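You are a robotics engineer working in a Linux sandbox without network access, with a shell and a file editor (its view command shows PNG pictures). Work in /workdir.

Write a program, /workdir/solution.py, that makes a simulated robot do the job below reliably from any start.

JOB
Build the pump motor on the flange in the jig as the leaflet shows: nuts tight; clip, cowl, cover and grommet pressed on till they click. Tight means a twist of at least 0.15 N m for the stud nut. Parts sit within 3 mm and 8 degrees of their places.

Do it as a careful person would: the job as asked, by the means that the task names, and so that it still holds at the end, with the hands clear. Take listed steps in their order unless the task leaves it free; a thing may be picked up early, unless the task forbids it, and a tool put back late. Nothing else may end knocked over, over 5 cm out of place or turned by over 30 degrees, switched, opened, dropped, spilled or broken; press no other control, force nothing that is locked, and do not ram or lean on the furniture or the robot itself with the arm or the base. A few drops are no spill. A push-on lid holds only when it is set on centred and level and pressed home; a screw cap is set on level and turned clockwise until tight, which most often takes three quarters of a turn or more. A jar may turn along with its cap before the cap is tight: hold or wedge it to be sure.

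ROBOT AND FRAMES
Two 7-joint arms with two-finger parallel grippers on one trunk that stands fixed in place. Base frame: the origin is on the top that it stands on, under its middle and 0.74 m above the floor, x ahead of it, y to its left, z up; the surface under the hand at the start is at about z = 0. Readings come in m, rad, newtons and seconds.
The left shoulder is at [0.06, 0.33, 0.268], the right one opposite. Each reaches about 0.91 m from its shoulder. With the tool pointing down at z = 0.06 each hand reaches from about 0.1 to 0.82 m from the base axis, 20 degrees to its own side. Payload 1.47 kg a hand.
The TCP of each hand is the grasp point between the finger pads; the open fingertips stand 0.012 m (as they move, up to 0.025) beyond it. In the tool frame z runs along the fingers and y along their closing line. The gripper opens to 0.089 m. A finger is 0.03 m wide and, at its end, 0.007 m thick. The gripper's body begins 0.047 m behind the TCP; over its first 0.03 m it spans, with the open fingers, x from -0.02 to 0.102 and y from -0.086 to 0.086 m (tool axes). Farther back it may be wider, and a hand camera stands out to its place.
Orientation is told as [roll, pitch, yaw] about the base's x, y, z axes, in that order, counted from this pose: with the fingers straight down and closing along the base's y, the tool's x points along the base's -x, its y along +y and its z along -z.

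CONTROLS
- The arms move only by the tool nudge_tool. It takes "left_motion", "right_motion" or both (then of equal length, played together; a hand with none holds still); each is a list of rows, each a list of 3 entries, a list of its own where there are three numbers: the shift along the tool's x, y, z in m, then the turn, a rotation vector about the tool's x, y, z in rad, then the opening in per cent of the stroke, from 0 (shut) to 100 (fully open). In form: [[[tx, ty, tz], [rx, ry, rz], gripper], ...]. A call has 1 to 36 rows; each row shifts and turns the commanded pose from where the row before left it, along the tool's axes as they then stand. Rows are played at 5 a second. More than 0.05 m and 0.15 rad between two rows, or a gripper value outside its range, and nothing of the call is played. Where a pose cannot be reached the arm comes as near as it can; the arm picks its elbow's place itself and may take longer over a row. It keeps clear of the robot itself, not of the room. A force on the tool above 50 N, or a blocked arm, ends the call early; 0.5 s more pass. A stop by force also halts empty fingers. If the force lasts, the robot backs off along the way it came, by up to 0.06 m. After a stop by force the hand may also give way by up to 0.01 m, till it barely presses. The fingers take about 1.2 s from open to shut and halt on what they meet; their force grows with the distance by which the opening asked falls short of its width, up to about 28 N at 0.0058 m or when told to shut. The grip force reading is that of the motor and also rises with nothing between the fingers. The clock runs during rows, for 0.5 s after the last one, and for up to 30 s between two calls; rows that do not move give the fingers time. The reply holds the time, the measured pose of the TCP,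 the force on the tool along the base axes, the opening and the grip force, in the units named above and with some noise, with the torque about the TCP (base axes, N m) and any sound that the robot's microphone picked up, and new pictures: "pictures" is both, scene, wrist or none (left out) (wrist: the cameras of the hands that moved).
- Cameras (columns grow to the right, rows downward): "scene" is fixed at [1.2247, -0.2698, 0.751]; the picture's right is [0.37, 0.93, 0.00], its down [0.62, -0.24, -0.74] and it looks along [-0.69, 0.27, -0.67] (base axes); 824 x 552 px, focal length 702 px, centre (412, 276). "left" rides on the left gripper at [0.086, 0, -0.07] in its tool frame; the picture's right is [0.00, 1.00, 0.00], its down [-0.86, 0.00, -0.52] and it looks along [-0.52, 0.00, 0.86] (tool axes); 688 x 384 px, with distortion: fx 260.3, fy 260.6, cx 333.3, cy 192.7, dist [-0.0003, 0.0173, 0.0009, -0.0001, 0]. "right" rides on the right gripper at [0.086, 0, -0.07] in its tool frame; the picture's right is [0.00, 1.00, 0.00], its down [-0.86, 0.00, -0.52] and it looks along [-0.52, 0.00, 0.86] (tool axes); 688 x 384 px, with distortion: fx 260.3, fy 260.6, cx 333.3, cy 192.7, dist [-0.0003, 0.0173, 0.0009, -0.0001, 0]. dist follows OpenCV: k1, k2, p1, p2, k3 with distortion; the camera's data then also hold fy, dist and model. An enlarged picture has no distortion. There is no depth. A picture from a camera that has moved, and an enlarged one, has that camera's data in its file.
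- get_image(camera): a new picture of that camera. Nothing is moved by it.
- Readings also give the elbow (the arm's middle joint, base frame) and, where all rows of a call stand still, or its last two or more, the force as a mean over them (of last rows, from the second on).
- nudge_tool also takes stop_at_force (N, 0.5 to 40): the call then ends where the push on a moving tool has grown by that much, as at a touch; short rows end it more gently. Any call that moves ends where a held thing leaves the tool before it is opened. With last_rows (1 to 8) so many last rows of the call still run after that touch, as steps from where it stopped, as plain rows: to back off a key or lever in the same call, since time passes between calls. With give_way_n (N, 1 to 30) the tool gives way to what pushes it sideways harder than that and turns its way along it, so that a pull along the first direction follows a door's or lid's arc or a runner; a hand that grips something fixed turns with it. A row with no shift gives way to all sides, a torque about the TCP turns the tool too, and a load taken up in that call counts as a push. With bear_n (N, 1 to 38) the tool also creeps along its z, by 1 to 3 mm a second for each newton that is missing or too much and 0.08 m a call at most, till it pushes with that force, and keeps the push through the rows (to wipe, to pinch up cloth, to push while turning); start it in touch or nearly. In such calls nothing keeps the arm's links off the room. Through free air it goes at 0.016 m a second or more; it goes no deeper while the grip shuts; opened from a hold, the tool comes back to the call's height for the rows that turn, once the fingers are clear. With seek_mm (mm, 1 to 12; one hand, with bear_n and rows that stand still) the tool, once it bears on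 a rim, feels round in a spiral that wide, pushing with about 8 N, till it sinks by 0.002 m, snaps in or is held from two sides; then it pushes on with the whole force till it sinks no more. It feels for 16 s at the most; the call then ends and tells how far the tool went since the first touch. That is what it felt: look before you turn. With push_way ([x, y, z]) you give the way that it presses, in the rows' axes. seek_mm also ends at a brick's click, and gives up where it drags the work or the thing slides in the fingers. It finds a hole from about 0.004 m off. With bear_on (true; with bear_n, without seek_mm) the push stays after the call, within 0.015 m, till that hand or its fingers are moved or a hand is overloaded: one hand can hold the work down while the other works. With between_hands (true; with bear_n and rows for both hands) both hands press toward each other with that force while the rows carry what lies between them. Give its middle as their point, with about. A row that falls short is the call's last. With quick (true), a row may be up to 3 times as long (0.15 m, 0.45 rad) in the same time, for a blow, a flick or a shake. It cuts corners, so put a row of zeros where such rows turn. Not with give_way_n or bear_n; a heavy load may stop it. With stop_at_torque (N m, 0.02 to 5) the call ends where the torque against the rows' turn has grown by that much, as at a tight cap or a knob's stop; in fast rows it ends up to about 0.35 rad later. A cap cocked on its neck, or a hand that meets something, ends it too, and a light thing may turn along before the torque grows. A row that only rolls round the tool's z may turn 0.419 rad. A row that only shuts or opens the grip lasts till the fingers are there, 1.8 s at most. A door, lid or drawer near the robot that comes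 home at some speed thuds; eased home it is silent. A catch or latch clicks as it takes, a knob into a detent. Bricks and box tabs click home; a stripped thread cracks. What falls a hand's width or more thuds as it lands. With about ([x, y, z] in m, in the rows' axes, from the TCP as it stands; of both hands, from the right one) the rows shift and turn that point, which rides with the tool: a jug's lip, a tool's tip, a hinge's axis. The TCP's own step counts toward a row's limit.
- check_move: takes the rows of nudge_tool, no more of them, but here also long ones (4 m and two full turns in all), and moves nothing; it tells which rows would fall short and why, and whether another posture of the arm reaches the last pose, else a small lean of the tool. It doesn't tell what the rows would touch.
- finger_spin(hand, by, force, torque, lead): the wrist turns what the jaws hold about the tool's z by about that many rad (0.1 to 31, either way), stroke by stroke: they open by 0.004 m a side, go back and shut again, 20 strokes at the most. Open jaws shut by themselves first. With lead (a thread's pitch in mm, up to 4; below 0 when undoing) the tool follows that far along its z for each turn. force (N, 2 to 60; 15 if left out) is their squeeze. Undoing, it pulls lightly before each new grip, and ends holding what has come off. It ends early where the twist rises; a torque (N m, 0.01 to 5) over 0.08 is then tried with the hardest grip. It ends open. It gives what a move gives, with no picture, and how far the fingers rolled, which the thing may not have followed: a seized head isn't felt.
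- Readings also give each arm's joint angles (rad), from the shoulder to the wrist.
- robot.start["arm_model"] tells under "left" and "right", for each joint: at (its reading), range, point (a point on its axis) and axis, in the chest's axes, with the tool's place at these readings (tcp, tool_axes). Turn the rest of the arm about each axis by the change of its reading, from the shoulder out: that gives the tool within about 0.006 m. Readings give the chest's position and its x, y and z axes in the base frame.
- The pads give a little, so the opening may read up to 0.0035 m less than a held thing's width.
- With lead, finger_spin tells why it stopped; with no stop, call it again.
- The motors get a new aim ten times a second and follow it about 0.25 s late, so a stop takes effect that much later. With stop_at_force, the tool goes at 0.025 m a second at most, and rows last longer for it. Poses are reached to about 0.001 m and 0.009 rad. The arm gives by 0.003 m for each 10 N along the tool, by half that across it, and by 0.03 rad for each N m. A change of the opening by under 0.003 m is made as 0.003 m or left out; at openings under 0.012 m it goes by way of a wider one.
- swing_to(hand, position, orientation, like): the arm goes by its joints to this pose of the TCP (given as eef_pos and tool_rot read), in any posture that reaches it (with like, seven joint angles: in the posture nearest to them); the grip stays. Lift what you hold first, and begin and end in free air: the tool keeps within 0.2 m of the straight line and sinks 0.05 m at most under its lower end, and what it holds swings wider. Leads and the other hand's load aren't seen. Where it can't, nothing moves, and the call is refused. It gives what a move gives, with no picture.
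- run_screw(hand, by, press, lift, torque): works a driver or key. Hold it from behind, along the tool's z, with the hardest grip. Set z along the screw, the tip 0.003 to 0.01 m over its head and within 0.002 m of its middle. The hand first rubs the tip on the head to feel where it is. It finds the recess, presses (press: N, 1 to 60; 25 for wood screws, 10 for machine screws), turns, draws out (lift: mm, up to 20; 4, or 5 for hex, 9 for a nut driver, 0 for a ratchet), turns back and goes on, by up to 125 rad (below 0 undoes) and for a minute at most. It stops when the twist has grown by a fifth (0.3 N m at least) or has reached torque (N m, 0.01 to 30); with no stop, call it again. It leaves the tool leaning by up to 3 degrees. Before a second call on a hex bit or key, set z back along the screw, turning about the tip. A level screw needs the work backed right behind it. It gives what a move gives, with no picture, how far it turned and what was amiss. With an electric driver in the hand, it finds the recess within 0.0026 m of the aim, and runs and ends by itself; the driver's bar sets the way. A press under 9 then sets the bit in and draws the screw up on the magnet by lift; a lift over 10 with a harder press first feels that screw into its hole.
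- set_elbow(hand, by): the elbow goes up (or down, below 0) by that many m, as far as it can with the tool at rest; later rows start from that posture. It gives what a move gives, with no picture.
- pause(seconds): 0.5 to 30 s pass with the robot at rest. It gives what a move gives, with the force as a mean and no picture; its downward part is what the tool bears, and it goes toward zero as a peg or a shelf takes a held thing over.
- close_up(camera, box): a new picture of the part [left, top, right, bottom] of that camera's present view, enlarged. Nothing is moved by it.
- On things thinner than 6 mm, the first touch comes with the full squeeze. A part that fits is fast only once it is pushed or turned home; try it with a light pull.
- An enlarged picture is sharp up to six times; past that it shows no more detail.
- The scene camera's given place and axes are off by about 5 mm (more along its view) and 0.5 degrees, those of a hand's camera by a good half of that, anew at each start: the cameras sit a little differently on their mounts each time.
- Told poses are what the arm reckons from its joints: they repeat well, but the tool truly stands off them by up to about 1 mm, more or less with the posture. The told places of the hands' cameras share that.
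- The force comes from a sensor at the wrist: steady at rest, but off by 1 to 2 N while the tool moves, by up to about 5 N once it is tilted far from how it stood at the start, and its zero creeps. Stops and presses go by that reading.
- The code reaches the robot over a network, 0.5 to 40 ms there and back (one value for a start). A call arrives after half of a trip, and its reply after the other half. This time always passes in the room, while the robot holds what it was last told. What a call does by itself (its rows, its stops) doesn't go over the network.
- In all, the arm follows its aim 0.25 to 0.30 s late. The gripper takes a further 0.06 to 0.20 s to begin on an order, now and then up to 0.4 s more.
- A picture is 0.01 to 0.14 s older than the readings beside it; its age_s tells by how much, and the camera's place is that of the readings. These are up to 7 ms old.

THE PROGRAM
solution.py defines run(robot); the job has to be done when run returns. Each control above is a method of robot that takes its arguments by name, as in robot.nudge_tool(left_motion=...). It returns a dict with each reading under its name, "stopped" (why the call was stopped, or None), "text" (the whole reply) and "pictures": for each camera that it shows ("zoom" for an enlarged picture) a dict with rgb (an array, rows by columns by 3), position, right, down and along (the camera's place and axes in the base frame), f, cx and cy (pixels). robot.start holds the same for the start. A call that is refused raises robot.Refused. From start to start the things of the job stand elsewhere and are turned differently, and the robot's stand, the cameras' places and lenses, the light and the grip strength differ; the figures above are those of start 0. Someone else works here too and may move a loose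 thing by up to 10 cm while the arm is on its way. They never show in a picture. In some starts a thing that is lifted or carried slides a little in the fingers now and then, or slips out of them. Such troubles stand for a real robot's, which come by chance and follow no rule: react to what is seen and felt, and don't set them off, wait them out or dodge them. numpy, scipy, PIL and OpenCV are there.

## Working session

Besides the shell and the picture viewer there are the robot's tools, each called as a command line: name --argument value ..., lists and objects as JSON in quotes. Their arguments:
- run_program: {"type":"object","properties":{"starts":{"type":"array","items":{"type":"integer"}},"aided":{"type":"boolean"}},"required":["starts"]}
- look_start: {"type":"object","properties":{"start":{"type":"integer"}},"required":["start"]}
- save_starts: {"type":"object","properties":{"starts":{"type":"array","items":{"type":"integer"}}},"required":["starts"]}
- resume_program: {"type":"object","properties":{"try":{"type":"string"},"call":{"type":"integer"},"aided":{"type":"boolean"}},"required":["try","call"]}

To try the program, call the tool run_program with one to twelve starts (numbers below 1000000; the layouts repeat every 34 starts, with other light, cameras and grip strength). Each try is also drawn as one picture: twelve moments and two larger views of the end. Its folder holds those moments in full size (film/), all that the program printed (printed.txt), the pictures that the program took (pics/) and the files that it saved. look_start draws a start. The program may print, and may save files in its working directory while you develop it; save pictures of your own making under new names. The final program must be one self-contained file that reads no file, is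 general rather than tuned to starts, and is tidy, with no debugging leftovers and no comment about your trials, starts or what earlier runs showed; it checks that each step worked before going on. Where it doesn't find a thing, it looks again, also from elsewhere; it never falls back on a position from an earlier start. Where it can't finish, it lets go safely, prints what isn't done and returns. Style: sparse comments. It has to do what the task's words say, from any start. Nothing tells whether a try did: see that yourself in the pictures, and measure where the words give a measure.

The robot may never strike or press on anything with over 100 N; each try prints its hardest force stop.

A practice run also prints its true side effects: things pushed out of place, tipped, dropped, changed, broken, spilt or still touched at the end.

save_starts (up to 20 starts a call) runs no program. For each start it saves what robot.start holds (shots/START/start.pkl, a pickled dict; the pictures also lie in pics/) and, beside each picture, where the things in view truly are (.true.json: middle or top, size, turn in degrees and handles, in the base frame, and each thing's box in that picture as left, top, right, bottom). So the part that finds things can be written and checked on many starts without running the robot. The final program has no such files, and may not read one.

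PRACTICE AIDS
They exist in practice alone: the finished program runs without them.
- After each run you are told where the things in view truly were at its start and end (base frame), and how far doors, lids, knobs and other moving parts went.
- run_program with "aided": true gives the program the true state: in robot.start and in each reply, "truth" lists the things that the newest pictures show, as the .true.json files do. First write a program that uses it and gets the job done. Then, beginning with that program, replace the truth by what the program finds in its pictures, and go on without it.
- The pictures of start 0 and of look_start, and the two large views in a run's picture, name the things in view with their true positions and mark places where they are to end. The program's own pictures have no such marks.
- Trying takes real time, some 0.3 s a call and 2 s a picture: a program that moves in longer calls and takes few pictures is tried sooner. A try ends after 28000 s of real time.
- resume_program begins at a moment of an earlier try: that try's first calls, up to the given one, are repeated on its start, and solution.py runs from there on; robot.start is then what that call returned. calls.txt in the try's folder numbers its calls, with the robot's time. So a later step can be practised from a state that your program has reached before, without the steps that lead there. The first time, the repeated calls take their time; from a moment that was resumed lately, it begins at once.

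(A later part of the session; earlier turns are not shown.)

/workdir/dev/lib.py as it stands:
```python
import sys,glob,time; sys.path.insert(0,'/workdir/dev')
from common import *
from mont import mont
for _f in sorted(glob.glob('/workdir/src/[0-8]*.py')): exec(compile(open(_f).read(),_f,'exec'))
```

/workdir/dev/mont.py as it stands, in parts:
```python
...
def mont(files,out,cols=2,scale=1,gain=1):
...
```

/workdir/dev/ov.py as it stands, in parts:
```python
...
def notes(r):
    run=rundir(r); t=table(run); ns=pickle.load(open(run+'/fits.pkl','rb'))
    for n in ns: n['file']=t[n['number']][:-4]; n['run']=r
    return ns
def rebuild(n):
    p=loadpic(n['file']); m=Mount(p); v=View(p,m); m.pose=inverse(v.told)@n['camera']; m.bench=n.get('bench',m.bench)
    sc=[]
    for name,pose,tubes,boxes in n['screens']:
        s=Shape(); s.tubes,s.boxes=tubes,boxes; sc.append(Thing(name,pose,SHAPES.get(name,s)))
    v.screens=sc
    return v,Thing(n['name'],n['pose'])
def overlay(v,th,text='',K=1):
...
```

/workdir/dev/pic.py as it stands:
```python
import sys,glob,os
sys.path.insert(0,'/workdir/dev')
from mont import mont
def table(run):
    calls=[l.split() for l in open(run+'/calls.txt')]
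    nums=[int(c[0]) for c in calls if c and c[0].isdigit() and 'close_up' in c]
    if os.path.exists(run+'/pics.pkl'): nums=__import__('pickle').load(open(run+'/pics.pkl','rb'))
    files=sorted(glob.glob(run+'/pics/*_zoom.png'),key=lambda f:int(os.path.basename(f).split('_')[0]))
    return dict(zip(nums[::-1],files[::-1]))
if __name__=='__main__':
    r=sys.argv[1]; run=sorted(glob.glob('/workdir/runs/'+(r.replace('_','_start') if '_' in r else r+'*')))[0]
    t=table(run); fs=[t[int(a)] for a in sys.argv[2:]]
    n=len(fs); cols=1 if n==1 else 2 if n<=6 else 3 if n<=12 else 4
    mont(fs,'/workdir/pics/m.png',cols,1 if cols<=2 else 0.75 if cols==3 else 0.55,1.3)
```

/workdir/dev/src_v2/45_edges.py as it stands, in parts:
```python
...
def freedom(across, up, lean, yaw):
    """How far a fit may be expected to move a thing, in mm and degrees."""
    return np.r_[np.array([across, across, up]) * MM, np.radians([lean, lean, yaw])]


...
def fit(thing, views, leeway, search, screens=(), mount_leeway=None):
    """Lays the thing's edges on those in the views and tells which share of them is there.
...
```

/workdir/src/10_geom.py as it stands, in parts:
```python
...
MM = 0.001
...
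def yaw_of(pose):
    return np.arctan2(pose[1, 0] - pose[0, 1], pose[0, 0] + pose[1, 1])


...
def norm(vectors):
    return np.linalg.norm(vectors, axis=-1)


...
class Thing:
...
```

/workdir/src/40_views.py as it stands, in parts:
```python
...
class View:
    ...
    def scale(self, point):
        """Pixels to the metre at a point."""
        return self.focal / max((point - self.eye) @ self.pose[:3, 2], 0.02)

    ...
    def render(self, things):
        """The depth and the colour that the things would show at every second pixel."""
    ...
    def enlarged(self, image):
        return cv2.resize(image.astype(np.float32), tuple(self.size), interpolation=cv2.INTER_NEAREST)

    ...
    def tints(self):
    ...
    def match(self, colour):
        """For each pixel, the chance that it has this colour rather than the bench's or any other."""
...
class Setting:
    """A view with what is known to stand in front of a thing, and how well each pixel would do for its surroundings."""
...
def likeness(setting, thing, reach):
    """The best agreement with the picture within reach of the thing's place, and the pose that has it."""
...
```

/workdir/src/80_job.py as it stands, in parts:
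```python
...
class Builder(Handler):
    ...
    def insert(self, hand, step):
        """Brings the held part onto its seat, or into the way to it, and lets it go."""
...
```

```bash
cd /workdir && sed -n 1,290p src/80_job.py
```

```text
# ---------------------------------------------------------------- handling parts

WEIGHTS = {"stator": 6.6, "rotor": 3.3, "shield": 1.4}


class Handler:
    """Takes parts up, keeps an eye on them and sets them down."""

    def __init__(self, cell):
        self.cell, self.taken = cell, None

    def approach(self, reach, part):
        """Brings the open fingers round the part, looking at it twice on the way."""
        cell, hand = self.cell, reach.hand
        for search in (0.007, 0.003):
            if not cell.confirm(hand, part, search):
                raise Trouble(f"the {part.name} is not where it was")
            pose = part.pose @ reach.hold
            hand.move(shifted(pose, (part.top + 0.008 - lowest([pose], reach.opening)[0]) * UP))
        hand.move(pose, stop_at_force=8)

    def take(self, reach, part):
        cell, hand, grip = self.cell, reach.hand, reach.grip
        cell.activate(hand, part.place)
        hand.grip(min(reach.opening, hand.asked))
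        hand.travel(reach.joints)
        hand.grip(reach.opening)
        try:
            self.approach(reach, part)
            hand.zero()
            hand.grip(grip.shut * MM)
            if not max(grip.width - 4, grip.shut + 0.5) < hand.opening / MM < grip.width + 2.5:
                raise Trouble(f"the fingers missed the {part.name}")
        except Trouble:
            cell.forget(part)
            hand.grip(reach.opening)
            raise
        hand.held, hand.hold, hand.width = part, inverse(hand.pose) @ part.pose, hand.opening
        self.taken = replace(reach, pose=hand.pose)
        self.measure(hand, [part.pose], freedom(1, 0.1, 0.01, 2) if part.stands else freedom(1.5, 1, 4, 4))
        self.lift(hand)
        self.regard(hand)
        self.withdraw(hand)

    def lift(self, hand):
        """Lifts the part a little; one that lies on the work is left there if it pulls the work along."""
        part = hand.held
        if part.bottom < 0.004:
            hand.rise(0.012, 0.003)
            return hand.rise(0.008)
        for _ in range(4):
            hand.rise(0.005, 0.003)
            if -hand.load[2] > WEIGHTS.get(part.name, 0.5) + 2.5:
                hand.move(self.taken.pose, step=0.003)
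                self.let_go(hand, self.taken.opening)
                raise Trouble(f"the {part.name} is stuck")

    def measure(self, hand, poses, leeway):
        """Sees how the part sits in the hand; the first of the poses is left only for a clearly better one."""
        part, things = hand.held, self.cell.standing()
        view, trials = self.cell.look_at(hand, part, 0.008), [Thing(part.name, pose) for pose in poses]
        support, seen = fit(trials[0], [view], leeway, 0.003, things), trials[0]
        if support < 0.62:
            scores = [support] + [fit(trial, [view], leeway, 0.003, things) - 0.08 for trial in trials[1:]]
            support, seen = max(scores), trials[np.argmax(scores)]
        note("held", view, seen, support, things)  # DEV
        say("  held", part.name, round(support, 2), trials.index(seen), (seen.place - part.place) @ hand.pose[:3, :3] / MM, np.degrees(turn_vector(seen.pose[:3, :3] @ part.pose[:3, :3].T) @ hand.pose[:3, :3]))  # DEV
        if support > 0.42:
            part.pose, hand.hold = seen.pose, inverse(hand.pose) @ seen.pose

    def regard(self, hand):
        """Measures whether the lifted part has slid or swung in the fingers, and objects if it has gone too far."""
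        part, pads = hand.held, frame((0, 0, fingertip(hand.width) - 0.004))
        slid = [shifted(part.pose, -slide * UP) for slide in (0, 0.003, 0.006, 0.009, 0.012)]
        swung = [hand.pose @ pads @ frame(axes=turn((0, angle, 0))) @ inverse(pads) @ hand.hold
                 for angle in np.outer((0.1, 0.2, 0.35, 0.5), (1, -1)).ravel()]
        self.measure(hand, slid + swung, freedom(0.35 + 20 * norm(hand.hold[:3, 3] - pads[:3, 3]), 1, 1.2, 1))
        off = inverse(pads) @ hand.hold @ self.taken.hold @ pads
        say("  slide", norm(off[:3, 3]) / MM, "swing", np.degrees(lean_of(self.taken.hold @ hand.hold)))  # DEV
        if norm(off[:3, 3]) > 0.006 or lean_of(self.taken.hold @ hand.hold) > 0.09:
            raise Trouble(f"the {part.name} has shifted in the fingers")

    def let_go(self, hand, opening):
        part, hand.held = hand.held, None
        hand.play([hand.aim] * 2, min(hand.width + RELEASE, opening))
        if opening > hand.asked + 0.003:
            hand.grip(opening)
        hand.rise(max(part.top + 0.008 - lowest([hand.pose], opening)[0], 0.003), 0.012)

    def withdraw(self, hand):
        """Rises straight up, clear of all that stands near."""
        near = [thing.top for thing in self.cell.standing()
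                if norm((thing.middle - hand.pose[:3, 3])[:2]) < min(thing.shape.radius, 0.06) + 0.03]
        bottom = min(lowest([hand.pose], hand.opening)[0], hand.held.bottom if hand.held else 1)
        rise = max([self.cell.clutter, *near]) + 0.018 - bottom
        if rise > 0.003:
            hand.rise(rise, 0.015)

    def set_down(self, hand):
        """Puts the held part on a free spot, as upright as can be, or else back where it was."""
        cell, part = self.cell, hand.held
        reach = rest_option(cell, hand, part, self.taken.grip, inverse(hand.hold)) or self.taken
        say("set down", part.name, reach.pose[:3, 3] / MM, "lean", np.degrees(lean_of(reach.pose @ hand.hold)), "back" if reach is self.taken else "", loud=True)  # DEV
        hand.travel(reach.joints)
        hand.move(shifted(reach.pose, 0.022 * UP), step=0.02)
        if hand.touch(reach.pose, 4, 0.003) and hand.pose[2, 3] > reach.pose[2, 3] + 0.002:
            hand.press(7, reach.pose[2, 3] + 0.001)
            hand.ease()
        self.let_go(hand, reach.opening)
        if lean_of(part.pose) < 0.5 and part.bottom < 0.005:
            part.pose = level(*part.place[:2], 0, yaw_of(part.pose))
        else:
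            cell.forget(part)
        self.withdraw(hand)

    def shift(self, part):
        """Stands a part where a hand can take it to the jig, or else takes a neighbour out of its way."""
        cell = self.cell
        others = [other for other in cell.loose if other is not part and other.name in GRIPS]
        for each in [part, *sorted((other for other in others if other.distance(part.middle[None])[0] < 0.07),
                                   key=lambda other: norm(other.middle - part.middle))]:
            if reach := shift_option(cell, each):
                say("shift", each.name, reach.hand.side, "tilt", np.degrees(np.pi - lean_of(reach.pose)), reach.grip.width, reach.grip.tip, loud=True)  # DEV
                self.take(reach, each)
                return self.set_down(reach.hand)
        cell.forget(part)
        raise Trouble(f"no hand can get at the {part.name}")

    def clear_hand(self):
        """Leaves the working hand empty and in free air."""
        hand = self.cell.active
        hand.ease()
        self.withdraw(hand)
        if hand.held:
            self.set_down(hand)


# ---------------------------------------------------------------- the job

PITCH = 1.0
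TIGHT = 0.25
FIRM = 42


@dataclass
class Step:
    """Heights of the part's foot in mm: on its seat, where it meets its mate, and where it can no longer go astray."""
    label: str
    seat: float
    entry: float
    snug: float
    on: str = "jig"
    at: tuple = (0, 0)
    clicks: bool = False
    tight: bool = True
    drop: int = 0
    span: float = 0
    push: float = 12

    @property
    def name(self):
        return self.label.split()[-1]

    @property
    def turns(self):
        """The turns about its own axis that leave the part as it was."""
        return np.arange(0, 6.28, PERIODS[self.name]) if self.name in PERIODS else ALL_ROUND


STEPS = [
    Step("lower bearing", 42, 46, 46.6, drop=3),
    Step("stator", 42, 99.5, 44, span=55, push=5),
    Step("rotor", 12, 102, 40, "stator"),
    Step("upper bearing", 96, 144, 141.5, "rotor", drop=5, span=12.5),
    Step("spacer", 104, 144, 141.5, "rotor", drop=2, span=12.5),
    Step("shield", 96, 144, 103, span=20),
    Step("first nut", 108, 123.5, 121, at=STUDS[0], tight=False, push=5),
    Step("second nut", 108, 123.5, 121, at=STUDS[1], push=5),
    # Tightened alone, the first nut would lever the shield up.
    Step("tightening of the first nut", 108, 123.5, 121, at=STUDS[0], push=5),
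    Step("third nut", 108, 123.5, 121, at=STUDS[2], push=5),
    Step("seal", 116, 144, 141.5, "rotor", drop=1, span=12.5),
    Step("fan", 124, 144, 141.5, "rotor", drop=1, span=12.5),
    Step("clip", 136.7, 144, 141.5, "rotor", clicks=True),
    Step("cowl", 108, 149, 112, clicks=True),
    Step("connector", 63, 90, 87.5, "stator", (12.1, BOX_Y), drop=14),
    Step("capacitor", 63, 90, 87.5, "stator", (-9.4, BOX_Y), drop=14),
    Step("cover", 86, 90, 88.8, "stator", (0, BOX_Y), clicks=True),
    Step("grommet", 106, 111, 109.3, "cover", (0, BOX_Y), clicks=True),
]


class Builder(Handler):
    def __init__(self, cell):
        super().__init__(cell)
        self.done, self.began, self.tries = [], 0, 0

    def seat(self, step, height=None):
        return self.cell.jig.pose @ level(*np.array([*step.at, step.seat if height is None else height]) * MM)

    def height(self, part):
        return (part.place[2] - self.cell.jig.place[2]) / MM

    def mate(self, step):
        return next(thing for thing in [*self.cell.built, self.cell.jig] if thing.name == step.on)

    def mouth(self, step):
        """Where the part meets its mate, in the mate's frame."""
        mate = self.mate(step)
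        return np.array([*(step.at if mate.name in ("jig", "stator") else (0, 0)), step.entry - self.height(mate)]) * MM

    def in_way(self, step, part):
        """Whether the part is on its seat or needs only a push to get there."""
        off = inverse(self.seat(step)) @ part.pose
        straight = lean_of(off) < 0.2 and (part.name not in PERIODS or abs(wrap(yaw_of(off), PERIODS[part.name])) < 0.1)
        highest = np.clip(step.entry - 1, step.snug, step.snug + 3)
        return straight and norm(off[:2, 3]) < 0.0025 and step.seat - 3 < self.height(part) < highest

    # ------------------------------------------------------------ planning

    def seat_options(self, hand, step, part, holds, opening, drops):
        """Ways to come straight down to these poses in the frame of the seated part."""
        cell = self.cell
        things = cell.everything(part)
        least = max(step.entry * MM, *(thing.top for thing in [cell.jig, *cell.built])) + 0.022 - step.seat * MM
        poses = [self.seat(step) @ hold for hold in holds]
        rises, joints, ease = approaches(hand, poses, opening, least + np.array([0, 0.015, 0.03]))
        options = []
        for i in np.nonzero(np.isfinite(rises))[0]:
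            lifted = [shifted(poses[i], drop * MM * UP) for drop in range(drops + 1)]
            frees = clearance(lifted, opening, things)
            drop = np.argmax(frees > 0.0006)
            free = clearance([shifted(lifted[drop], 0.004 * UP)], opening, things, rises[i] - 0.004)[0]
            if min(frees[drop], free) > 0.0006:
                target = self.seat(step, min(step.entry, step.seat + 50) + 6)[:3, 3]
                seen = in_sight(hand, [shifted(poses[i], (step.entry - step.seat + 22) * MM * UP)], target, things)[0]
                merit = min(free, 0.006) / 0.002 + 4 * ease[i] + 2 * seen - 0.4 * drop
                options.append(Reach(hand, holds[i], None, opening, poses[i], rises[i], joints[i], merit))
        return options

    def place_option(self, hand, step, part, grip, hold):
        holds = [level(yaw=yaw) @ hold for yaw in step.turns]
        options = self.seat_options(hand, step, part, holds, grip.width * MM + RELEASE, step.drop)
        for option in options:
            option.merit -= 0.2 * np.abs(option.joints - hand.joints).max()
        return best(options)

    def plans(self, hand, step, part, grip, tilt):
        """Ways to take the part that also let the same hand put it in."""
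        places, period = {}, PERIODS.get(part.name, np.pi / 12)
        for option in pick_options(self.cell, hand, part, grip, upright_holds(grip, tilt)):
            side = round(wrap(heading(option.hold[:2, 1]) + 0.01, period), 2)
            if side not in places:
                places[side] = self.place_option(hand, step, part, grip, option.hold)
            if places[side]:
                option.merit += places[side].merit + 1.5 * (hand is self.cell.active) - 0.1 * np.abs(option.joints - hand.joints).max()
                yield option

    def plan(self, step, part):
        for tilt in TILTS[:4]:
            plans = []
            for hand in self.cell.ready():
                with self.cell.other_parked(hand, part.place):
                    plans += [plan for grip in GRIPS[part.name] if grip.merit >= 0 for plan in self.plans(hand, step, part, grip, tilt)]
            if plans:
                return best(plans)
        return None

    # ------------------------------------------------------------ putting a part in

    def bring(self, reach, hover):
        """Carries the part low to beside the work, and only there lifts it over."""
        hand, over, centre = reach.hand, shifted(reach.pose, reach.rise * UP), self.cell.jig.place * (1, 1, 0)
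        climb, sides = over[2, 3] - hand.pose[2, 3], heading(hand.pose[:3, 3] - centre) + np.array([0, 0.6, -0.6, 1.2, -1.2])
        for side, out in grid(sides, (0.14, 0.18)) if climb > 0.03 else []:
            corner = frame(centre + (out * np.cos(side), out * np.sin(side), over[2, 3]), over[:3, :3])
            stop = shifted(corner, -climb * UP)
            joints, good = hand.arm.solve(np.array([stop, *line(stop, corner), *line(corner, over)]), reach.joints)
            smooth = good.all() and hand.arm.slack(joints).min() > 0.25 and np.abs(np.diff(joints, axis=0)).max() < 0.5
            if smooth and hand.room(joints).min() > 0.012:
                hand.travel(joints[0])
                return hand.move(corner, over, over, hover, step=0.025)
        hand.travel(reach.joints)
        return hand.move(hover, step=0.02)

    def sight(self, hand, step):
        """Measures the work and the held part from the posture in which they are to meet."""
        cell, mate, mouth = self.cell, self.mate(step), self.mouth(step)
        view, jig = cell.look(hand, cell.jig.place + 0.06 * UP, 0.075), Thing("jig", cell.jig.pose)
        support = fit(jig, [view], freedom(1, 0.7, 0.01, 0.3), 0.002, [*cell.standing(cell.jig), hand.held])
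```

```bash
cd /workdir && sed -n 290,520p src/80_job.py; cat dev/ov.py
```

```text
        support = fit(jig, [view], freedom(1, 0.7, 0.01, 0.3), 0.002, [*cell.standing(cell.jig), hand.held])
        note("jig", view, jig, support, [*cell.standing(cell.jig), hand.held])  # DEV
        say("  jig", support, (jig.place - cell.jig.place) / MM, np.degrees(wrap(yaw_of(jig.pose) - yaw_of(cell.jig.pose))))  # DEV
        if support > 0.5:
            change = jig.pose @ inverse(cell.jig.pose)
            for thing in [cell.jig, *cell.built]:
                thing.pose = change @ thing.pose
        if mate is not cell.jig:
            trial, screens, slim = Thing(mate.name, mate.pose), [*cell.standing(mate), hand.held], mate.name == "rotor"
            view = cell.look(hand, carry(mate.pose, mouth - 0.007 * UP), 0.02 if slim else 0.04)
            if (shown_edges(view, trial, screens)[0][:, 2] > mouth[2] - 0.002).sum() > 14:
                support = fit(trial, [view], freedom(0.4, 0.2, 1 if slim else 0.05, 0.8), 0.003, screens)
                mate.pose = trial.pose if support > 0.45 else mate.pose
                note("mate", view, trial, support, screens)  # DEV
                say("  mate", mate.name, support, carry(inverse(cell.jig.pose) @ mate.pose, [(0, 0, 0), mouth]).ravel() / MM, np.degrees(yaw_of(inverse(cell.jig.pose) @ mate.pose)))  # DEV
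        self.regard(hand)

    def line_up(self, step, height):
        """The part's pose at this height, in line with its mate as that truly stands."""
        mate, pose = self.mate(step), self.seat(step, height)
        off = (carry(mate.pose, self.mouth(step)) - pose[:3, 3]) * (1, 1, 0)
        share = np.clip((height - 50) / (step.entry - 50), 0, 1) if "rotor" in (mate.name, step.name) else 1
        return shifted(pose, off * share) @ level(yaw=yaw_of(inverse(pose) @ mate.pose) if mate.name == "stator" else 0)

    def lower(self, hand, step, spin):
        """Feels for the way in and eases the part down, as far as the fingers have room."""
        cell, part, height = self.cell, hand.held, step.entry
        for attempt in range(9):
            spread, twist = 0.0009 * np.ceil((attempt - 1) / 4), 0.012 * (attempt > 0) * (-1) ** attempt * (part.name in PERIODS)
            probe = level(spread * np.cos(1.7 * attempt), spread * np.sin(1.7 * attempt), 0, twist) @ spin @ inverse(hand.hold)
            heights = step.seat + np.arange(step.drop + 5)
            poses = [self.line_up(step, each) @ probe for each in heights]
            free = clearance(poses, hand.width + RELEASE, cell.standing()) > 0.0003
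            lowest_free = np.argmax(free) if free.any() else step.drop
            hand.move(self.line_up(step, min(height, step.entry) + 3) @ probe, step=0.01)
            if hand.touch(poses[lowest_free], 5) and self.height(part) > heights[lowest_free] + 1:
                hand.press(step.push, poses[lowest_free][2, 3] + 0.0007)
                hand.ease()
            height = self.height(part)
            say("  lowered", attempt, carry(inverse(cell.jig.pose), part.place) / MM, "release", heights[lowest_free])  # DEV
            inside = height < step.entry - 2.5
            if height < max(step.snug, heights[lowest_free] + 1.5) or cell.clicked(self.began) or inside and attempt > 1:
                return
            hand.rise(0.003)
            if not inside:
                self.regard(hand)
        raise Trouble(f"the {part.name} does not go in")

    def insert(self, hand, step):
        """Brings the held part onto its seat, or into the way to it, and lets it go."""
        cell, part = self.cell, hand.held
        reach = self.place_option(hand, step, part, self.taken.grip, inverse(hand.hold))
        if not reach:
            raise Trouble(f"the {part.name} cannot be put in as it is held")
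        spin = reach.hold @ hand.hold
        say("insert", step.name, "camera", np.degrees(heading((inverse(cell.jig.pose) @ reach.pose)[:2, 0])), "merit", reach.merit)  # DEV
        self.bring(reach, self.line_up(step, step.entry + 22) @ reach.hold)
        self.sight(hand, step)
        try:
            self.lower(hand, step, spin)
            self.let_go(hand, reach.opening)
        except Trouble:
            if part not in cell.lost or not self.in_way(step, part):
                raise
            cell.loose.append(cell.lost.pop())
        part.pose = self.line_up(step, self.height(part))

    # ------------------------------------------------------------ pressing and screwing

    def come_over(self, hand, step, part, opening, tip):
        """Stands the hand upright over the seat and tells its pose with the fingertips at that height on the seated part."""
        self.withdraw(hand)
        holds = [tool_pose((0, 0, tip + fingertip(opening)), yaw) for yaw in ALL_ROUND]
        options = self.seat_options(hand, step, part, holds, opening, 4)
        for option in options:
            option.merit -= 0.7 * np.abs(option.joints - hand.joints).max()
        reach = best(options)
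        if not reach:
            self.cell.activate(hand.other if hand.other.calibrated else hand, part.place)
            raise Trouble(f"the {hand.side} hand cannot get over the {step.name}")
        hand.grip(opening)
        hand.travel(reach.joints)
        return shifted(reach.pose, (self.line_up(step, step.entry) - self.seat(step, step.entry))[:3, 3])

    def press_home(self, hand, step, part):
        """Presses the part down with the fingertips; tells whether it sits at its depth and, if it is to click, has clicked."""
        cell, again = self.cell, step in self.done
        home = self.come_over(hand, step, part, step.span * MM, part.shape.height)
        highest = home[2, 3] + (max(self.height(part) - step.seat, 0) + 3.5) * MM
        hand.move(shifted(home, (highest + 0.003 - home[2, 3]) * UP), step=0.02)
        if not hand.touch(shifted(home, -0.008 * UP), 4) or not home[2, 3] - 0.003 < hand.pose[2, 3] < highest:
            say("  felt", step.name, (hand.pose[2, 3] - home[2, 3]) / MM + step.seat, loud=True)  # DEV
            return False
        touched = hand.pose[2, 3]  # DEV
        if step.clicks and not cell.clicked(self.began):
            for _ in range(1 + again):
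                hand.press(FIRM, home[2, 3] - 0.004, steady=True)
        else:
            hand.press(FIRM, home[2, 3] + 0.001, steady=True)
            hand.press(min(hand.load[2] + 8, FIRM), home[2, 3] - 0.004, steady=True)
        over = (hand.pose[2, 3] - home[2, 3]) / MM
        say("  pressed", step.name, (touched - home[2, 3]) / MM + step.seat, "->", over + step.seat, "of", step.seat, "force", hand.load[2], cell.sounds[self.began:], loud=True)  # DEV
        hand.ease()
        part.pose = self.line_up(step, step.seat)
        return abs(over) < 2.2 and (not step.clicks or cell.clicked(self.began) or again or self.tries > 1 and over < 0.9)

    def gauge(self, hand, step, part):
        """Sees how high a nut stands on its stud."""
        view = self.cell.look(hand, self.seat(step, step.seat + 12)[:3, 3], 0.028)
        trials = [Thing("nut", self.seat(step, height)) for height in np.arange(step.seat - 1, step.entry, 2)]
        scores = [fit(trial, [view], freedom(0.4, 2, 0.1, 0.01), 0, self.cell.standing(part)) for trial in trials]
        note("gauge", view, trials[np.argmax(scores)], max(scores), self.cell.standing(part))  # DEV
        say("  gauge", max(scores), carry(inverse(self.cell.jig.pose), trials[np.argmax(scores)].place) / MM, "was", self.height(part))  # DEV
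        if max(scores) > 0.42:
            part.pose = trials[np.argmax(scores)].pose

    def screw(self, hand, step, part):
        """Runs a nut down to just above the shield, or till it is tight; tells whether it got there."""
        home, stopped = self.come_over(hand, step, part, 0.033, 0.009), ""
        hand.move(shifted(home, 0.024 * UP), step=0.02)
        for _ in range(8):
            self.gauge(hand, step, part)
            left = self.height(part) - step.seat
            if "twist" in stopped and abs(left) < 2 or not step.tight and left < 0.9:
                return True
            hand.move(tool_pose(home[:3, 3] + max(left, 0) * MM * UP, heading(hand.pose[:2, 0])), stop_at_force=8)
            hand.grip(0)
            if hand.opening < 0.018:
                break
            stopped = hand.spin(31 if step.tight else min(31, 2 * np.pi * (left - 0.4) / PITCH), TIGHT, PITCH)
            part.pose = self.seat(step, step.seat + (hand.pose[2, 3] - home[2, 3]) / MM)
            if hand.opening < 0.025:
                hand.grip(0.033)
        hand.grip(0.033)
        return False

    # ------------------------------------------------------------ working through the leaflet

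    def find_again(self, step, part):
        """Looks for a lost part, first on its seat if it was near that."""
        heights = np.arange(step.seat, step.entry + 1, 3)
        hints = [self.seat(step, height) @ level(yaw=yaw) for height in heights for yaw in step.turns[:1 + (part.name in PERIODS)]]
        middle = carry(self.seat(step, heights[:8].mean()), part.shape.extent.mean(0))
        near = part.name == step.name and norm((part.middle - middle)[:2]) < 0.09 and part.bottom > 0.004
        if not (near and self.cell.examine(part.name, middle, 0.03, hints)):
            self.cell.hunt(part.name, part.middle)

    def choose(self, step):
        """The part to go on with: one that is on the work comes first."""
        cell = self.cell
        while cell.lost:
            self.find_again(step, cell.lost.pop())
        for _ in range(2):
            if parts := [part for part in cell.loose if part.name == step.name]:
                return min(parts, key=lambda part: (not self.in_way(step, part), part.bottom < 0.004, not part.stands,
                                                    norm(part.place - cell.jig.place)))
            cell.hunt(step.name)
        return next((part for part in cell.loose if part.name == step.name), None)

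    def advance(self, step, part):
        """Does what comes next for the part; tells whether the step is done."""
        cell, inside = self.cell, self.in_way(step, part)
        self.tries += inside
        if not inside or self.tries % 3 == 0 and not cell.clicked(self.began):
            reach = part.stands and self.plan(step, part)
            if not reach:
                self.shift(part)
                return False
            say("take", step.name, reach.hand.side, "tilt", np.degrees(np.pi - lean_of(reach.pose)), reach.grip.width, reach.merit, reach.rise)  # DEV
            self.take(reach, part)
            self.insert(reach.hand, step)
            self.tries = 1
        if not (self.screw if step.name == "nut" else self.press_home)(cell.active, step, part):
            cell.forget(part)
            raise Trouble(f"the {step.name} is not home")
        cell.loose.remove(part)
        cell.built.append(part)
        return True

    def do(self, step):
        cell, trouble = self.cell, f"the {step.name} cannot be brought to the jig"
        self.began, self.tries = len(cell.sounds), 0
        for hand in cell.hands:
            hand.shunned.clear()
        for part in [part for part in cell.built if part.name == step.name and self.in_way(step, part)]:
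            cell.built.remove(part)
            cell.loose.append(part)
        for _ in range(14):
            try:
                self.clear_hand()
                part = self.choose(step)
                if not part:
                    trouble = f"the {step.name} is nowhere to be seen"
                    break
                if self.advance(step, part):
                    return
            except (Trouble, cell.robot.Refused) as error:
                trouble = error
                say("TROUBLE", trouble, loud=True)  # DEV
        raise Trouble(trouble)

    def secure(self, heard):
        """After the sound of a catch coming undone, presses again on those that are still in reach."""
        for _ in range(3):
            if "pop" in self.cell.sounds[heard:]:
                heard = len(self.cell.sounds)
                for step in {step.at: step for step in self.done if step.clicks}.values():
                    self.do(step)

    def build(self):
        for step in STEPS[len(self.done):]:
            save_state(self)  # DEV
            heard = len(self.cell.sounds)
            self.do(step)
            self.done.append(step)
            self.secure(heard)

    def leave(self):
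        """Lets go of what is held, on whatever is below if there is no better place, and takes the hands away."""
        cell, hand = self.cell, self.cell.active
        for _ in range(2):
            with suppress(Trouble, cell.robot.Refused):
                self.clear_hand()
        with suppress(Trouble, cell.robot.Refused):
            if hand.held:
                hand.touch(shifted(hand.pose, -hand.held.bottom * UP), 4, 0.005)
                self.let_go(hand, hand.width + RELEASE)
            cell.park(hand, cell.jig.place)
import sys; sys.path.insert(0,'/workdir/dev')
from lib import *
from pic import table
def rundir(r): return sorted(glob.glob('/workdir/runs/'+(r.replace('_','_start') if '_' in r else r+'*')))[0]
def notes(r):
    run=rundir(r); t=table(run); ns=pickle.load(open(run+'/fits.pkl','rb'))
    for n in ns: n['file']=t[n['number']][:-4]; n['run']=r
    return ns
def rebuild(n):
    p=loadpic(n['file']); m=Mount(p); v=View(p,m); m.pose=inverse(v.told)@n['camera']; m.bench=n.get('bench',m.bench)
    sc=[]
    for name,pose,tubes,boxes in n['screens']:
        s=Shape(); s.tubes,s.boxes=tubes,boxes; sc.append(Thing(name,pose,SHAPES.get(name,s)))
    v.screens=sc
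    return v,Thing(n['name'],n['pose'])
def overlay(v,th,text='',K=1):
    im=cv2.resize((255*(v.rgb[:,:,::-1]/255.)**.7).astype(np.uint8),None,fx=K,fy=K,interpolation=cv2.INTER_CUBIC)
    pts,px,nn=shown_edges(v,th,[])
    if len(px):
        off,st=nearest_edges(v,px,nn,2); noise=np.hypot(.35,.04*MM*v.scale(th.middle))
        for q,o,s in zip(px,off,st):
            c=(0,255,0) if abs(o)<2.2*noise and s>.012 else (0,255,255) if abs(o)<2.2*noise and s>0 else (255,0,255)
            cv2.circle(im,tuple(int(x) for x in np.round(((q+.5)*K-.5)*16)),18,c,-1,cv2.LINE_AA,4)
    cv2.putText(im,text,(5,18),0,.6,(0,0,255),2); return im
if __name__=='__main__':
    ns=notes(sys.argv[1]); out=[]
    for a in sys.argv[2:]:
        for n in ns:
            if str(n['number'])==a or a==n['tag']+':'+n['name'] or a==n['tag'] or a==str(n['number'])+n['tag']:
                v,th=rebuild(n); out.append(overlay(v,th,'%d %s %s %.2f'%(n['number'],n['tag'],n['name'],n['support'])))
    k=len(out); cols=1 if k==1 else 2 if k<=6 else 3 if k<=12 else 4
    mont(out,'/workdir/pics/m.png',cols,1 if cols<=2 else .75 if cols==3 else .55)
```

```bash
cd /workdir && cat src/50_hand.py; cat dev/lib.py dev/lg.sh dev/x.sh; ls runs | tail -20; df -h /workdir | tail -1
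```

```text
# ---------------------------------------------------------------- moving a hand

STROKE = 0.0888
RELEASE = 0.0045


class Trouble(Exception):
    """A step did not work."""


def gap(balls, things):
    """For each set of balls, its least distance from the things, up to 0.05 m."""
    least = np.full(len(balls), 0.05)
    for thing in things:
        near = norm(balls[..., :3] - thing.middle) - balls[..., 3] < thing.size + 0.05
        if near.any():
            np.minimum.at(least, np.nonzero(near)[0], thing.distance(balls[near][:, :3]) - balls[near][:, 3])
    return least


def apart(balls, others):
    return (norm(balls[..., :, None, :3] - others[..., None, :, :3]) - balls[..., :, None, 3] - others[..., None, :, 3]).min((-1, -2))


def placed(balls, poses):
    centres = balls[:, :3] @ poses[:, :3, :3].transpose(0, 2, 1) + poses[:, None, :3, 3]
    return np.concatenate([centres, np.broadcast_to(balls[:, 3:], (*centres.shape[:2], 1))], -1)


def hull_balls(thing):
    """A few balls that hold a thing, in its own frame."""
    radius, height = thing.shape.radius, thing.shape.height
    if radius < 0.02:
        return grid((0,), (0,), np.linspace(0.8 * radius, height, int(height / radius) + 2), (radius,))
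    around = np.arange(12) * np.pi / 6
    ring = np.c_[np.cos(around), np.sin(around)] * (radius - 0.006)
    return np.array([(*xy, z, 0.008) for xy in [*ring, *ring[::2] / 2] for z in (0.006, height - 0.006)])


def line(start, goal, step=0.04):
    swing = turn_vector(start[:3, :3].T @ goal[:3, :3])
    way = goal[:3, 3] - start[:3, 3]
    count = int(np.ceil(max(norm(way) / step, norm(swing) / 0.14, 1)))
    return [frame(start[:3, 3] + way * share, start[:3, :3] @ turn(swing * share)) for share in np.arange(1, count + 1) / count]


class Hand:
    def __init__(self, cell, side):
        self.cell, self.robot, self.side = cell, cell.robot, side
        self.arm = Arm(self.robot.start, side)
        picture = self.robot.start["pictures"][side]
        self.mount, self.camera = Mount(picture), inverse(self.pose) @ picture_pose(picture)
        self.aim, self.asked, self.tare = self.pose, STROKE, np.zeros(6)
        self.held = self.hold = self.width = self.supposed = None
        self.calibrated, self.shunned = False, []

    def reading(self, name):
        return np.array(self.cell.readings[f"{self.side}_{name}"])

    @property
    def pose(self):
        return frame(self.reading("eef_pos"), Rotation.from_euler("xyz", self.reading("tool_rot")).as_matrix() @ DOWN)

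    @property
    def joints(self):
        return self.reading("joint angles")

    @property
    def opening(self):
        return float(self.reading("opening"))

    @property
    def load(self):
        """Force and torque on the tool, counted from the last zero."""
        return np.r_[self.reading("ft_force"), self.reading("wrist_torque")] - self.tare

    @property
    def other(self):
        return next(hand for hand in self.cell.hands if hand is not self)

    def balls(self):
        joints = self.joints if self.supposed is None else self.supposed
        return np.vstack([self.arm.bulk(joints)[0], placed(rough_balls(self.opening), self.arm.poses(joints))[0]])

    def heed(self, reply):
        self.cell.readings = reply
        log(self, reply)  # DEV
        self.cell.listen(reply)
        if self.held:
            self.held.pose = self.pose @ self.hold
            if self.opening < max(0.4 * self.width, self.asked + 0.0008) or "left the tool" in (reply["stopped"] or ""):
                part, self.held, self.aim = self.held, None, self.pose
                self.cell.forget(part)
                self.grip(self.width + RELEASE)
                raise Trouble(f"the {part.name} slipped out of the {self.side} hand")
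        return reply["stopped"] or ("out of reach" if "out of reach" in reply["text"] else None)

    def play(self, poses, opening=None, **options):
        """Goes through the poses; tells why it stopped, if it did."""
        self.asked = self.asked if opening is None else float(np.clip(opening, 0, STROKE))
        for begin in range(0, len(poses), 36):
            aims = [self.aim, *poses[begin:begin + 36]]
            steps = [inverse(before) @ after for before, after in zip(aims, aims[1:])]
            rows = [[step[:3, 3].tolist(), turn_vector(step[:3, :3]).tolist(), 100 * self.asked / STROKE] for step in steps]
            rows = sabotage(self, rows, options)  # DEV
            reply = self.robot.nudge_tool(**{f"{self.side}_motion": rows}, **options)
            self.aim = aims[-1]
            if stopped := self.heed(reply):
                self.aim = self.pose
                return stopped
        return None

    def move(self, *poses, step=0.04, **options):
        """Straight moves from free air, counted from where the hand truly is."""
        if norm(self.aim[:3, 3] - self.pose[:3, 3]) > 0.0006:
            self.aim = self.pose
        stopped = self.play([pose for ends in zip([self.aim, *poses], poses) for pose in line(*ends, step)], **options)
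        if stopped:
            raise Trouble(f"the {self.side} hand met something on its way")

    def rise(self, by, step=0.03):
        self.play(line(self.aim, shifted(self.aim, by * UP), step))

    def grip(self, opening):
        if abs(opening - self.asked) > 0.0005 or abs(opening - self.opening) > 0.003:
            self.play([self.aim], opening)

    def zero(self):
        self.tare = self.tare + self.load

    def touch(self, pose, force, step=0.002):
        """Moves towards the pose till it meets something; tells whether it did."""
        self.zero()
        return bool(self.play(line(self.aim, pose, step), stop_at_force=force))

    def press(self, force, floor, steady=False):
        """Pushes down ever harder, giving way to all sides, till it bears the force, has sunk to the floor or hears a click."""
        give, place, heard, stalled = self.arm.give(self.joints), self.pose[:3, 3], len(self.cell.sounds), 0
        for _ in range(40):
            push, twist = self.load[:3], self.load[5]
            stalled += push[2] > force - 1.5
            easy = steady or norm(push[:2]) < 1 + 0.1 * force and abs(twist) < 0.04
            if stalled > (1 if easy else 3) or self.pose[2, 3] < floor or self.cell.clicked(heard):
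                break
            way = give @ (push - min(max(push[2], 0) + 7, force) * UP) + 0.6 * steady * (place - self.pose[:3, 3]) * (1, 1, 0)
            way[2] = max(way[2], floor - self.pose[2, 3] - 0.004)
            self.play([frame(self.aim[:3, 3] + way, turn(np.clip(0.08 * twist, -0.02, 0.02) * UP) @ self.aim[:3, :3])])

    def ease(self):
        """Takes the push off."""
        if norm(self.aim[:3, 3] - self.pose[:3, 3]) > 0.0016:
            self.play(line(self.aim, frame(self.pose[:3, 3], self.aim[:3, :3]), 0.008))

    def spin(self, by, torque, lead):
        stopped = self.heed(self.robot.finger_spin(hand=self.side, by=by, force=15, torque=torque, lead=lead))
        self.aim, self.asked = self.pose, self.opening
        return stopped or ""

    def gaps(self, joints, opening=None, fingers=True):
        """For each posture, how near the arm, the gripper and its load come to things, the robot and the clutter."""
        arm, links = self.arm.bulk(joints), self.arm.links
        tool = rough_balls(max(self.opening, self.asked) if opening is None else opening)
        if not fingers:
            tool = tool[tool[:, 2] < -0.075]
        elif self.held:
            tool = np.vstack([tool, placed(hull_balls(self.held), self.hold[None])[0]])
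        tool = placed(tool, self.arm.poses(joints))
        moving = np.concatenate([arm[:, links > 2], tool], 1)
        things = [thing for thing in self.cell.everything() if thing is not self.held]
        shunned = [np.abs(np.atleast_2d(joints) - posture)[:, :6].max(1) / 4 - 0.025 for posture in self.shunned]
        return np.c_[gap(tool, things), gap(arm[:, links > 2], things), gap(arm[:, links == 2], things) + 0.015,
                     apart(moving, self.other.balls()), apart(tool, arm[:, links < 3]),
                     (moving[..., 2] - moving[..., 3]).min(1) + 0.01 - self.cell.clutter * fingers,
                     np.min([np.ones(len(arm)), *shunned], 0)]

    def room(self, joints, opening=None, fingers=True):
        behind = ~self.cell.before_wall(self.arm.poses(joints)[:, :3, 3])
        return self.gaps(joints, opening, fingers).min(1) - behind

    def passable(self, start, goal, ends):
        """Whether the straight way between two postures is free; near the ends it may be as tight as they are."""
        path = np.linspace(start, goal, int(np.abs(goal - start).max() / 0.025) + 3)
        slopes = np.array([0.06, 0.02, 0.02, 0.03, 0.03, 0.06, 0.02])
        needed = np.min([gaps - 0.003 + np.outer(np.abs(path - end)[:, :6].max(1), slopes) for end, gaps in ends], 0)
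        return all((self.gaps(path[::every]) > np.minimum(needed[::every], 0.022)).all() for every in (8, 1))

    def raised(self, joints, by):
        for inward in (0, 0.4, 0.9):
            pose = self.arm.poses(joints)[0]
            way = UP - inward * unit((pose[:3, 3] - self.arm.shoulder) * (1, 1, 0))
            found, good = self.arm.solve(shifted(pose, by * way)[None], joints)
            if good[0] and np.abs(found[0] - joints).max() < 1.2:
                return found[0]
        return joints

    def route(self, goal):
        """Postures by which the goal is reached without touching anything."""
        start = self.joints
        ends = [(end, self.gaps(end)[0]) for end in (start, goal)]
        if self.passable(start, goal, ends):
            return [goal]
        sides = [[[end]] + [[end, over] for over in (self.raised(end, by) for by in (0.05, 0.11, 0.18, 0.27))
                            if over is not end and self.passable(end, over, ends)] for end in (start, goal)]
        for i, j in sorted(np.ndindex(*map(len, sides)), key=sum)[1:]:
            if self.passable(sides[0][i][-1], sides[1][j][-1], ends):
                return sides[0][i][1:] + sides[1][j][::-1]
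        chance = self.cell.chance
        for attempt in range(900):
            early, late = paths = [side[int(len(side) * chance.random() ** 2)] for side in sides]
            share = chance.random(7) if attempt < 60 or attempt % 3 == 2 else attempt % 3
            via = early[-1] + (late[-1] - early[-1]) * share + chance.normal(0, 0.1 + 0.3 * chance.random(), 7) * (1, 1, 0.7, 1, 0.6, 0.6, 1)
            via[1] -= 0.4 * chance.random() * (attempt < 60 or attempt % 3 == 2)
            if self.arm.slack(via) < 0.1 or self.held and self.arm.poses(via)[0, 2, 2] > -0.4 or self.room(via)[0] < 0.012:
                continue
            reached = [self.passable(path[-1], via, ends) for path in paths]
            if all(reached):
                return self.shortened([*early, via, *late[::-1]], ends)
            for side, path, good in zip(sides, paths, reached):
                side += [[*path, via]] * good
        self.shunned.append(goal)
        raise Trouble(f"the {self.side} arm finds no free way")

    def shortened(self, path, ends):
        """The path without its first posture, and without those that can be passed by."""
        if len(path) < 2:
            return []
        farthest = next(i for i in range(len(path) - 1, 0, -1) if i == 1 or self.passable(path[0], path[i], ends))
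        return [path[farthest], *self.shortened(path[farthest:], ends)]

    def swing(self, goal, splits=3):
        """Goes straight to a posture, in halves where the tool would bow out or the robot refuses."""
        start = self.joints
        path = self.arm.poses(np.linspace(start, goal, 9))
        bow = norm(path[:, :3, 3] - np.linspace(path[0, :3, 3], path[-1, :3, 3], 9)).max()
        if bow < 0.12 or not splits:
            angles = Rotation.from_matrix(path[-1, :3, :3] @ DOWN).as_euler("xyz")
            with suppress(self.robot.Refused):
                _n[0] += 1  # DEV
                reply = self.robot.swing_to(hand=self.side, position=path[-1, :3, 3].tolist(),
                                            orientation=angles.tolist(), like=goal.tolist())
                _n[0] -= 1  # DEV
                self.aim = path[-1]
                if self.heed(reply):
                    self.aim = self.pose
                    self.shunned.append(self.joints)
                    raise Trouble(f"the {self.side} arm met something on its way")
                return
            say("refused", goal)  # DEV
        if not splits:
            self.shunned.append(goal)
            raise Trouble(f"the {self.side} arm cannot swing there")
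        self.swing((start + goal) / 2, splits - 1)
        self.swing(goal, splits - 1)

    def travel(self, goal):
        if np.abs(goal - self.joints).max() > 0.004:
            for joints in self.route(goal):
                self.swing(joints)

    def postures(self, poses):
        """For each pose a posture with a level elbow, or else with a swivelled one, and whether there is any."""
        poses = np.array(poses)
        joints, good = self.arm.solve(poses, self.arm.guess(poses, 0.0))
        for swivel in (0.5, -0.5):
            again = ~good & (np.abs(joints[:, 6]) > 2.9)
            if again.any():
                joints[again], good[again] = self.arm.solve(poses[again], self.arm.guess(poses[again], swivel))
        return joints, good
import sys,glob,time; sys.path.insert(0,'/workdir/dev')
from common import *
from mont import mont
for _f in sorted(glob.glob('/workdir/src/[0-8]*.py')): exec(compile(open(_f).read(),_f,'exec'))
#!/bin/bash
# lg.sh run from to
awk -v a=$2 -v b=${3:-99999} '{n=substr($1,2)+0; if(n>=a&&n<=b)print}' $(ls -d /workdir/runs/$( [[ $1 == *_* ]] && echo ${1/_/_start} || echo "$1*" ))/log.txt | sed -E 's/^\[([0-9]+) [0-9]+s\] +/\1 /; s/ +/ /g; s/\[ /[/g; s/ \]/]/g; s/; the commanded pose.*//; s/stopped in row ([0-9]+) \([a-z]+ hand\): the force on the tool changed by as much as was asked/TOUCH\1/; s/ q \[[^]]*\]//' | cut -c1-${W:-230}
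#!/bin/bash
# x.sh run state experiment.py : builds solution.py with the experiment's run()
cd /workdir; dev/build.sh >/dev/null; cp runs/$( [[ $1 == *_* ]] && echo ${1/_/_start} || echo "$1*" )/state$2.pkl dev/resume.pkl
[ -n "$3" ] && cat $3 >> solution.py
python3 -m py_compile solution.py && rm -rf __pycache__
019_start4
020_start4
021_start4
022_start1
022_start3
022_start5
022_start7
023_start1
023_start3
023_start5
023_start7
024_start3
024_start7
025_start3
026_start3
027_start3
028_start12
028_start3
028_start5
028_start7
/dev/vda        252G  2.7G   79G   4% /
```

```bash
cd /workdir && for r in 3 12 5 7; do echo "== $r"; grep -h "confirm" runs/028_start$r*/log.txt | awk '{ $2=""; print }' | sed 's/moved.*//' | awk '{k=$3; s=$0; sub(/^[^[]*\[[0-9]+ +confirm [a-z]+ \[/,"",s); split(s,a,/[] ]+/); m=(a[1]>a[2])?a[1]:a[2]; out[k]=out[k]" "m} END{for(k in out) print k, out[k]}' | cut -c1-170; done
```

```text
== 3
rotor  0. 0.53 0.5 0.51 0.62 0.61
clip  0.75 0.72 0.69
spacer  0.68 0.7 0.62
stand  0.69
socket  0.02 0.12 0.06 0.07 0.68
fan  0.03 0.03 0.02 0.71 0.76 0.74
nut  0.69 0.74 0.58 0.7 0.72 0.76 0.76 0.78 0.68
capacitor  0.75 0.81 0.8
connector  0.2 0.2 0.76 0.65 0.66
shield  0.01 0.02 0.12 0.72 0.71 0.68
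stator  0.25 0.5 0.38 0.38
bearing  0.66 0.05 0.6 0.77 0. 0.73 0.63 0.72 0.69
seal  0.85 0.81 0.82 0.66 0.68
cover  0.01 0.1 0.52 0.62 0.53
grommet  0.72 0.67 0.6
cowl  0.05 0.02 0.02 0.7 0.61 0.44
== 12
clip  0.69
rotor  0.02 0.6
spacer  0.77
stand  0.05 0.79
fan  0.05 0. 0.63
socket  0.62
nut  0.61 0.68 0.75
capacitor  0.64
connector  0.63
stator  0.36 0.19 0.22 0.2 0.18 0.12 0.19 0.18 0.2 0.2 0.21 0.19 0.13 0.17 0.18
shield  0.7
bearing  0.03 0.64 0.49 0.79 0.76
seal  0.81
cover  0.45
grommet  0.74
cowl  0.71
== 5
rotor  0.01 0.57
clip  0.77
stand  0.03 0.06 0. 0.76
spacer  0.67
fan  0.76
socket  0.58
capacitor  0.08 0.04 0.83
nut  0.66 0.58 0.69
connector  0.72
stator  0.35 0.32 0.15 0.17 0.29 0.16 0.17 0.17 0.17 0.29 0.16 0.15 0.16 0.16 0.17
shield  0.7
bearing  0.63 0.05 0.02 0.55 0.75 0.65 0.81 0.79
seal  0.18 0.84
cover  0.63
grommet  0.85
cowl  0.64
== 7
rotor  0.02 0.58
clip  0.74
spacer  0.75
stand  0.66
socket  0.06 0.07 0.63
fan  0.75
capacitor  0.85
nut  0.68 0.74 0.8
connector  0.64
shield  0.04 0.04 0.28 0.03 0.01 0.04 0.03 0.66
stator  0.51 0.32 0.27 0.24 0.25 0.27 0.26 0.17 0.18 0.25 0.28 0.26 0.26 0.17 0.19
bearing  0.52 0.03 0.56 0.77 0.69
seal  0.82
cover  0.21 0.54
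grommet  0.76
cowl  0.67
```

```bash
cd /workdir && cat > dev/s1.py <<'EOF'
import sys; sys.path.insert(0,'/workdir/dev')
from ov import *
import json
for r in ['028_3','028_12','028_5','028_7']:
    ns=[n for n in notes(r) if n['name']=='stator' and n['tag'] in('confirm','held')]
    for n in ns[:4]:
        v,th=rebuild(n)
        st=Setting(v,v.robot)
        lk=likeness(st,th,0)[0]
        t=Thing('stator',th.pose); sup=fit(t,[v],freedom(.01,.01,.01,.01),0)
        print(r,n['number'],n['tag'],n['side'],'score %.2f like %.2f sup %.2f'%(n['support'],lk,sup),(th.place/MM).round(1),round(np.degrees(yaw_of(th.pose)),1),'dist',round(norm(v.eye-th.middle),3),'scale',round(v.scale(th.middle)/1000,2))
EOF
python3 dev/s1.py; for r in 3 12 5 7; do grep -h -i "stator" runs/028_start$r*/../028_start$r*/*.txt | grep -v "^\[" | head -3; done; ls runs/028_start5*
```

```text
028_3 41 confirm right score 0.25 like 0.51 sup 0.49 [551.6 -60.4   0.1] -77.2 dist 0.303 scale 2.47
028_3 56 confirm right score 0.50 like 0.63 sup 0.80 [553.5 -60.1  -0. ] -74.5 dist 0.407 scale 2.64
028_3 136 confirm right score 0.38 like 0.50 sup 0.77 [553.2 -60.3   0. ] -74.5 dist 0.221 scale 2.51
028_3 138 confirm right score 0.38 like 0.52 sup 0.72 [552.9 -60.5   0.2] -74.5 dist 0.14 scale 2.75
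028_12 52 confirm right score 0.36 like 0.79 sup 0.44 [835.6  33.4  -0. ] -10.1 dist 0.591 scale 2.01
028_12 112 confirm left score 0.19 like 0.37 sup 0.53 [839.4  33.7  -0.2] -9.3 dist 0.253 scale 2.51
028_12 146 confirm left score 0.22 like 0.42 sup 0.54 [839.5  34.    0. ] -5.2 dist 0.255 scale 2.51
028_12 181 confirm left score 0.20 like 0.39 sup 0.52 [839.4  34.   -0. ] -2.3 dist 0.254 scale 2.51
028_5 60 confirm right score 0.35 like 0.45 sup 0.78 [ 816.7 -278.2    0. ] 55.6 dist 0.527 scale 1.51
028_5 126 confirm right score 0.32 like 0.43 sup 0.74 [ 814.8 -277.3   -0. ] 56.2 dist 0.255 scale 2.44
028_5 142 confirm right score 0.15 like 0.35 sup 0.43 [ 814.5 -277.    -0. ] 44.6 dist 0.256 scale 2.44
028_5 236 confirm right score 0.17 like 0.37 sup 0.45 [ 814.3 -277.1   -0.1] 47.5 dist 0.258 scale 2.44
028_7 41 confirm left score 0.51 like 0.70 sup 0.73 [255.5  98.2   0.1] 147.2 dist 0.305 scale 1.9
028_7 109 confirm right score 0.32 like 0.50 sup 0.64 [256.3  98.    0. ] 147.4 dist 0.218 scale 2.5
028_7 123 confirm right score 0.27 like 0.56 sup 0.48 [256.5  97.6  -0. ] 155.7 dist 0.241 scale 2.62
028_7 136 confirm right score 0.24 like 0.53 sup 0.47 [256.4  97.9  -0. ] 158.7 dist 0.242 scale 2.61
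Stopped: the stator is not where it was. Not done: stator, rotor, upper bearing, spacer, shield, first nut, second nut, tightening of the first nut, third nut, seal, fan, clip, cowl, connector, capacitor, cover, grommet.
Stopped: the stator is not where it was. Not done: stator, rotor, upper bearing, spacer, shield, first nut, second nut, tightening of the first nut, third nut, seal, fan, clip, cowl, connector, capacitor, cover, grommet.
Stopped: the stator is not where it was. Not done: stator, rotor, upper bearing, spacer, shield, first nut, second nut, tightening of the first nut, third nut, seal, fan, clip, cowl, connector, capacitor, cover, grommet.
calls.txt
film
film.png
fits.pkl
log.txt
pics
pics.pkl
printed.txt
solution.py
state00.pkl
state01.pkl
```

```bash
cd /workdir && cat > dev/s2.py <<'EOF'
import sys; sys.path.insert(0,'/workdir/dev')
from ov import *
out=[]
for r,k in [('028_3',136),('028_12',112),('028_5',126),('028_7',109)]:
    n=[n for n in notes(r) if n['number']==k][0]
    v,th=rebuild(n)
    out.append(overlay(v,th,'%s %d'%(r,k)))
    d,c=v.render([th]); m=np.zeros(d.shape,np.float32); 
    for col in set(c.ravel())-{''}:
        mm=v.match(col)[::2,::2][:d.shape[0],:d.shape[1]]; m[c==col]=mm[c==col]
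        t=v.tints[::2,::2][:d.shape[0],:d.shape[1]][c==col]
        print(r,col,(c==col).sum(),'match %.2f'%mm[c==col].mean(),np.percentile(t,[15,50,85],axis=0).round(2).T.tolist())
    m[c=='']=v.match('bench')[::2,::2][c=='']*.5
    out.append(cv2.cvtColor((v.enlarged(m)*255).astype(np.uint8),cv2.COLOR_GRAY2BGR))
mont(out,'/workdir/pics/m.png',2,1)
EOF
python3 dev/s2.py
```

```text
028_3 black 2136 match 0.48 [[-0.03, 0.21, 1.2], [-0.11, 0.01, 0.12], [-2.21, -1.2, -0.92]]
028_3 copper 1131 match 0.62 [[0.83, 0.99, 1.35], [-0.18, -0.07, -0.02], [-1.88, -0.91, -0.41]]
028_3 teal 5987 match 0.58 [[-0.52, -0.22, -0.07], [-0.01, 0.04, 0.06], [-1.07, -0.24, 0.14]]
028_12 black 1850 match 0.44 [[-0.06, 0.28, 1.12], [-0.17, -0.02, 0.11], [-2.08, -1.19, -0.8]]
028_12 copper 945 match 0.65 [[0.72, 0.91, 1.17], [-0.16, -0.05, -0.01], [-1.58, -0.54, -0.24]]
028_12 teal 5995 match 0.38 [[-0.35, -0.09, 0.08], [-0.0, 0.04, 0.07], [-0.87, -0.25, 0.14]]
028_5 black 1987 match 0.47 [[-0.1, 0.17, 1.04], [-0.12, -0.03, 0.11], [-2.16, -1.44, -1.04]]
028_5 copper 1128 match 0.57 [[0.77, 1.11, 1.38], [-0.23, -0.12, -0.04], [-2.22, -1.4, -0.75]]
028_5 teal 6274 match 0.46 [[-0.37, -0.17, 0.06], [-0.01, 0.04, 0.07], [-0.93, -0.31, 0.1]]
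028_7 black 2169 match 0.46 [[-0.05, 0.25, 1.17], [-0.19, -0.03, 0.1], [-2.13, -1.28, -1.01]]
028_7 copper 1126 match 0.61 [[0.72, 1.03, 1.36], [-0.25, -0.11, -0.04], [-1.92, -1.19, -0.42]]
028_7 teal 5966 match 0.56 [[-0.44, -0.2, -0.01], [-0.03, 0.04, 0.06], [-1.19, -0.27, 0.07]]
```

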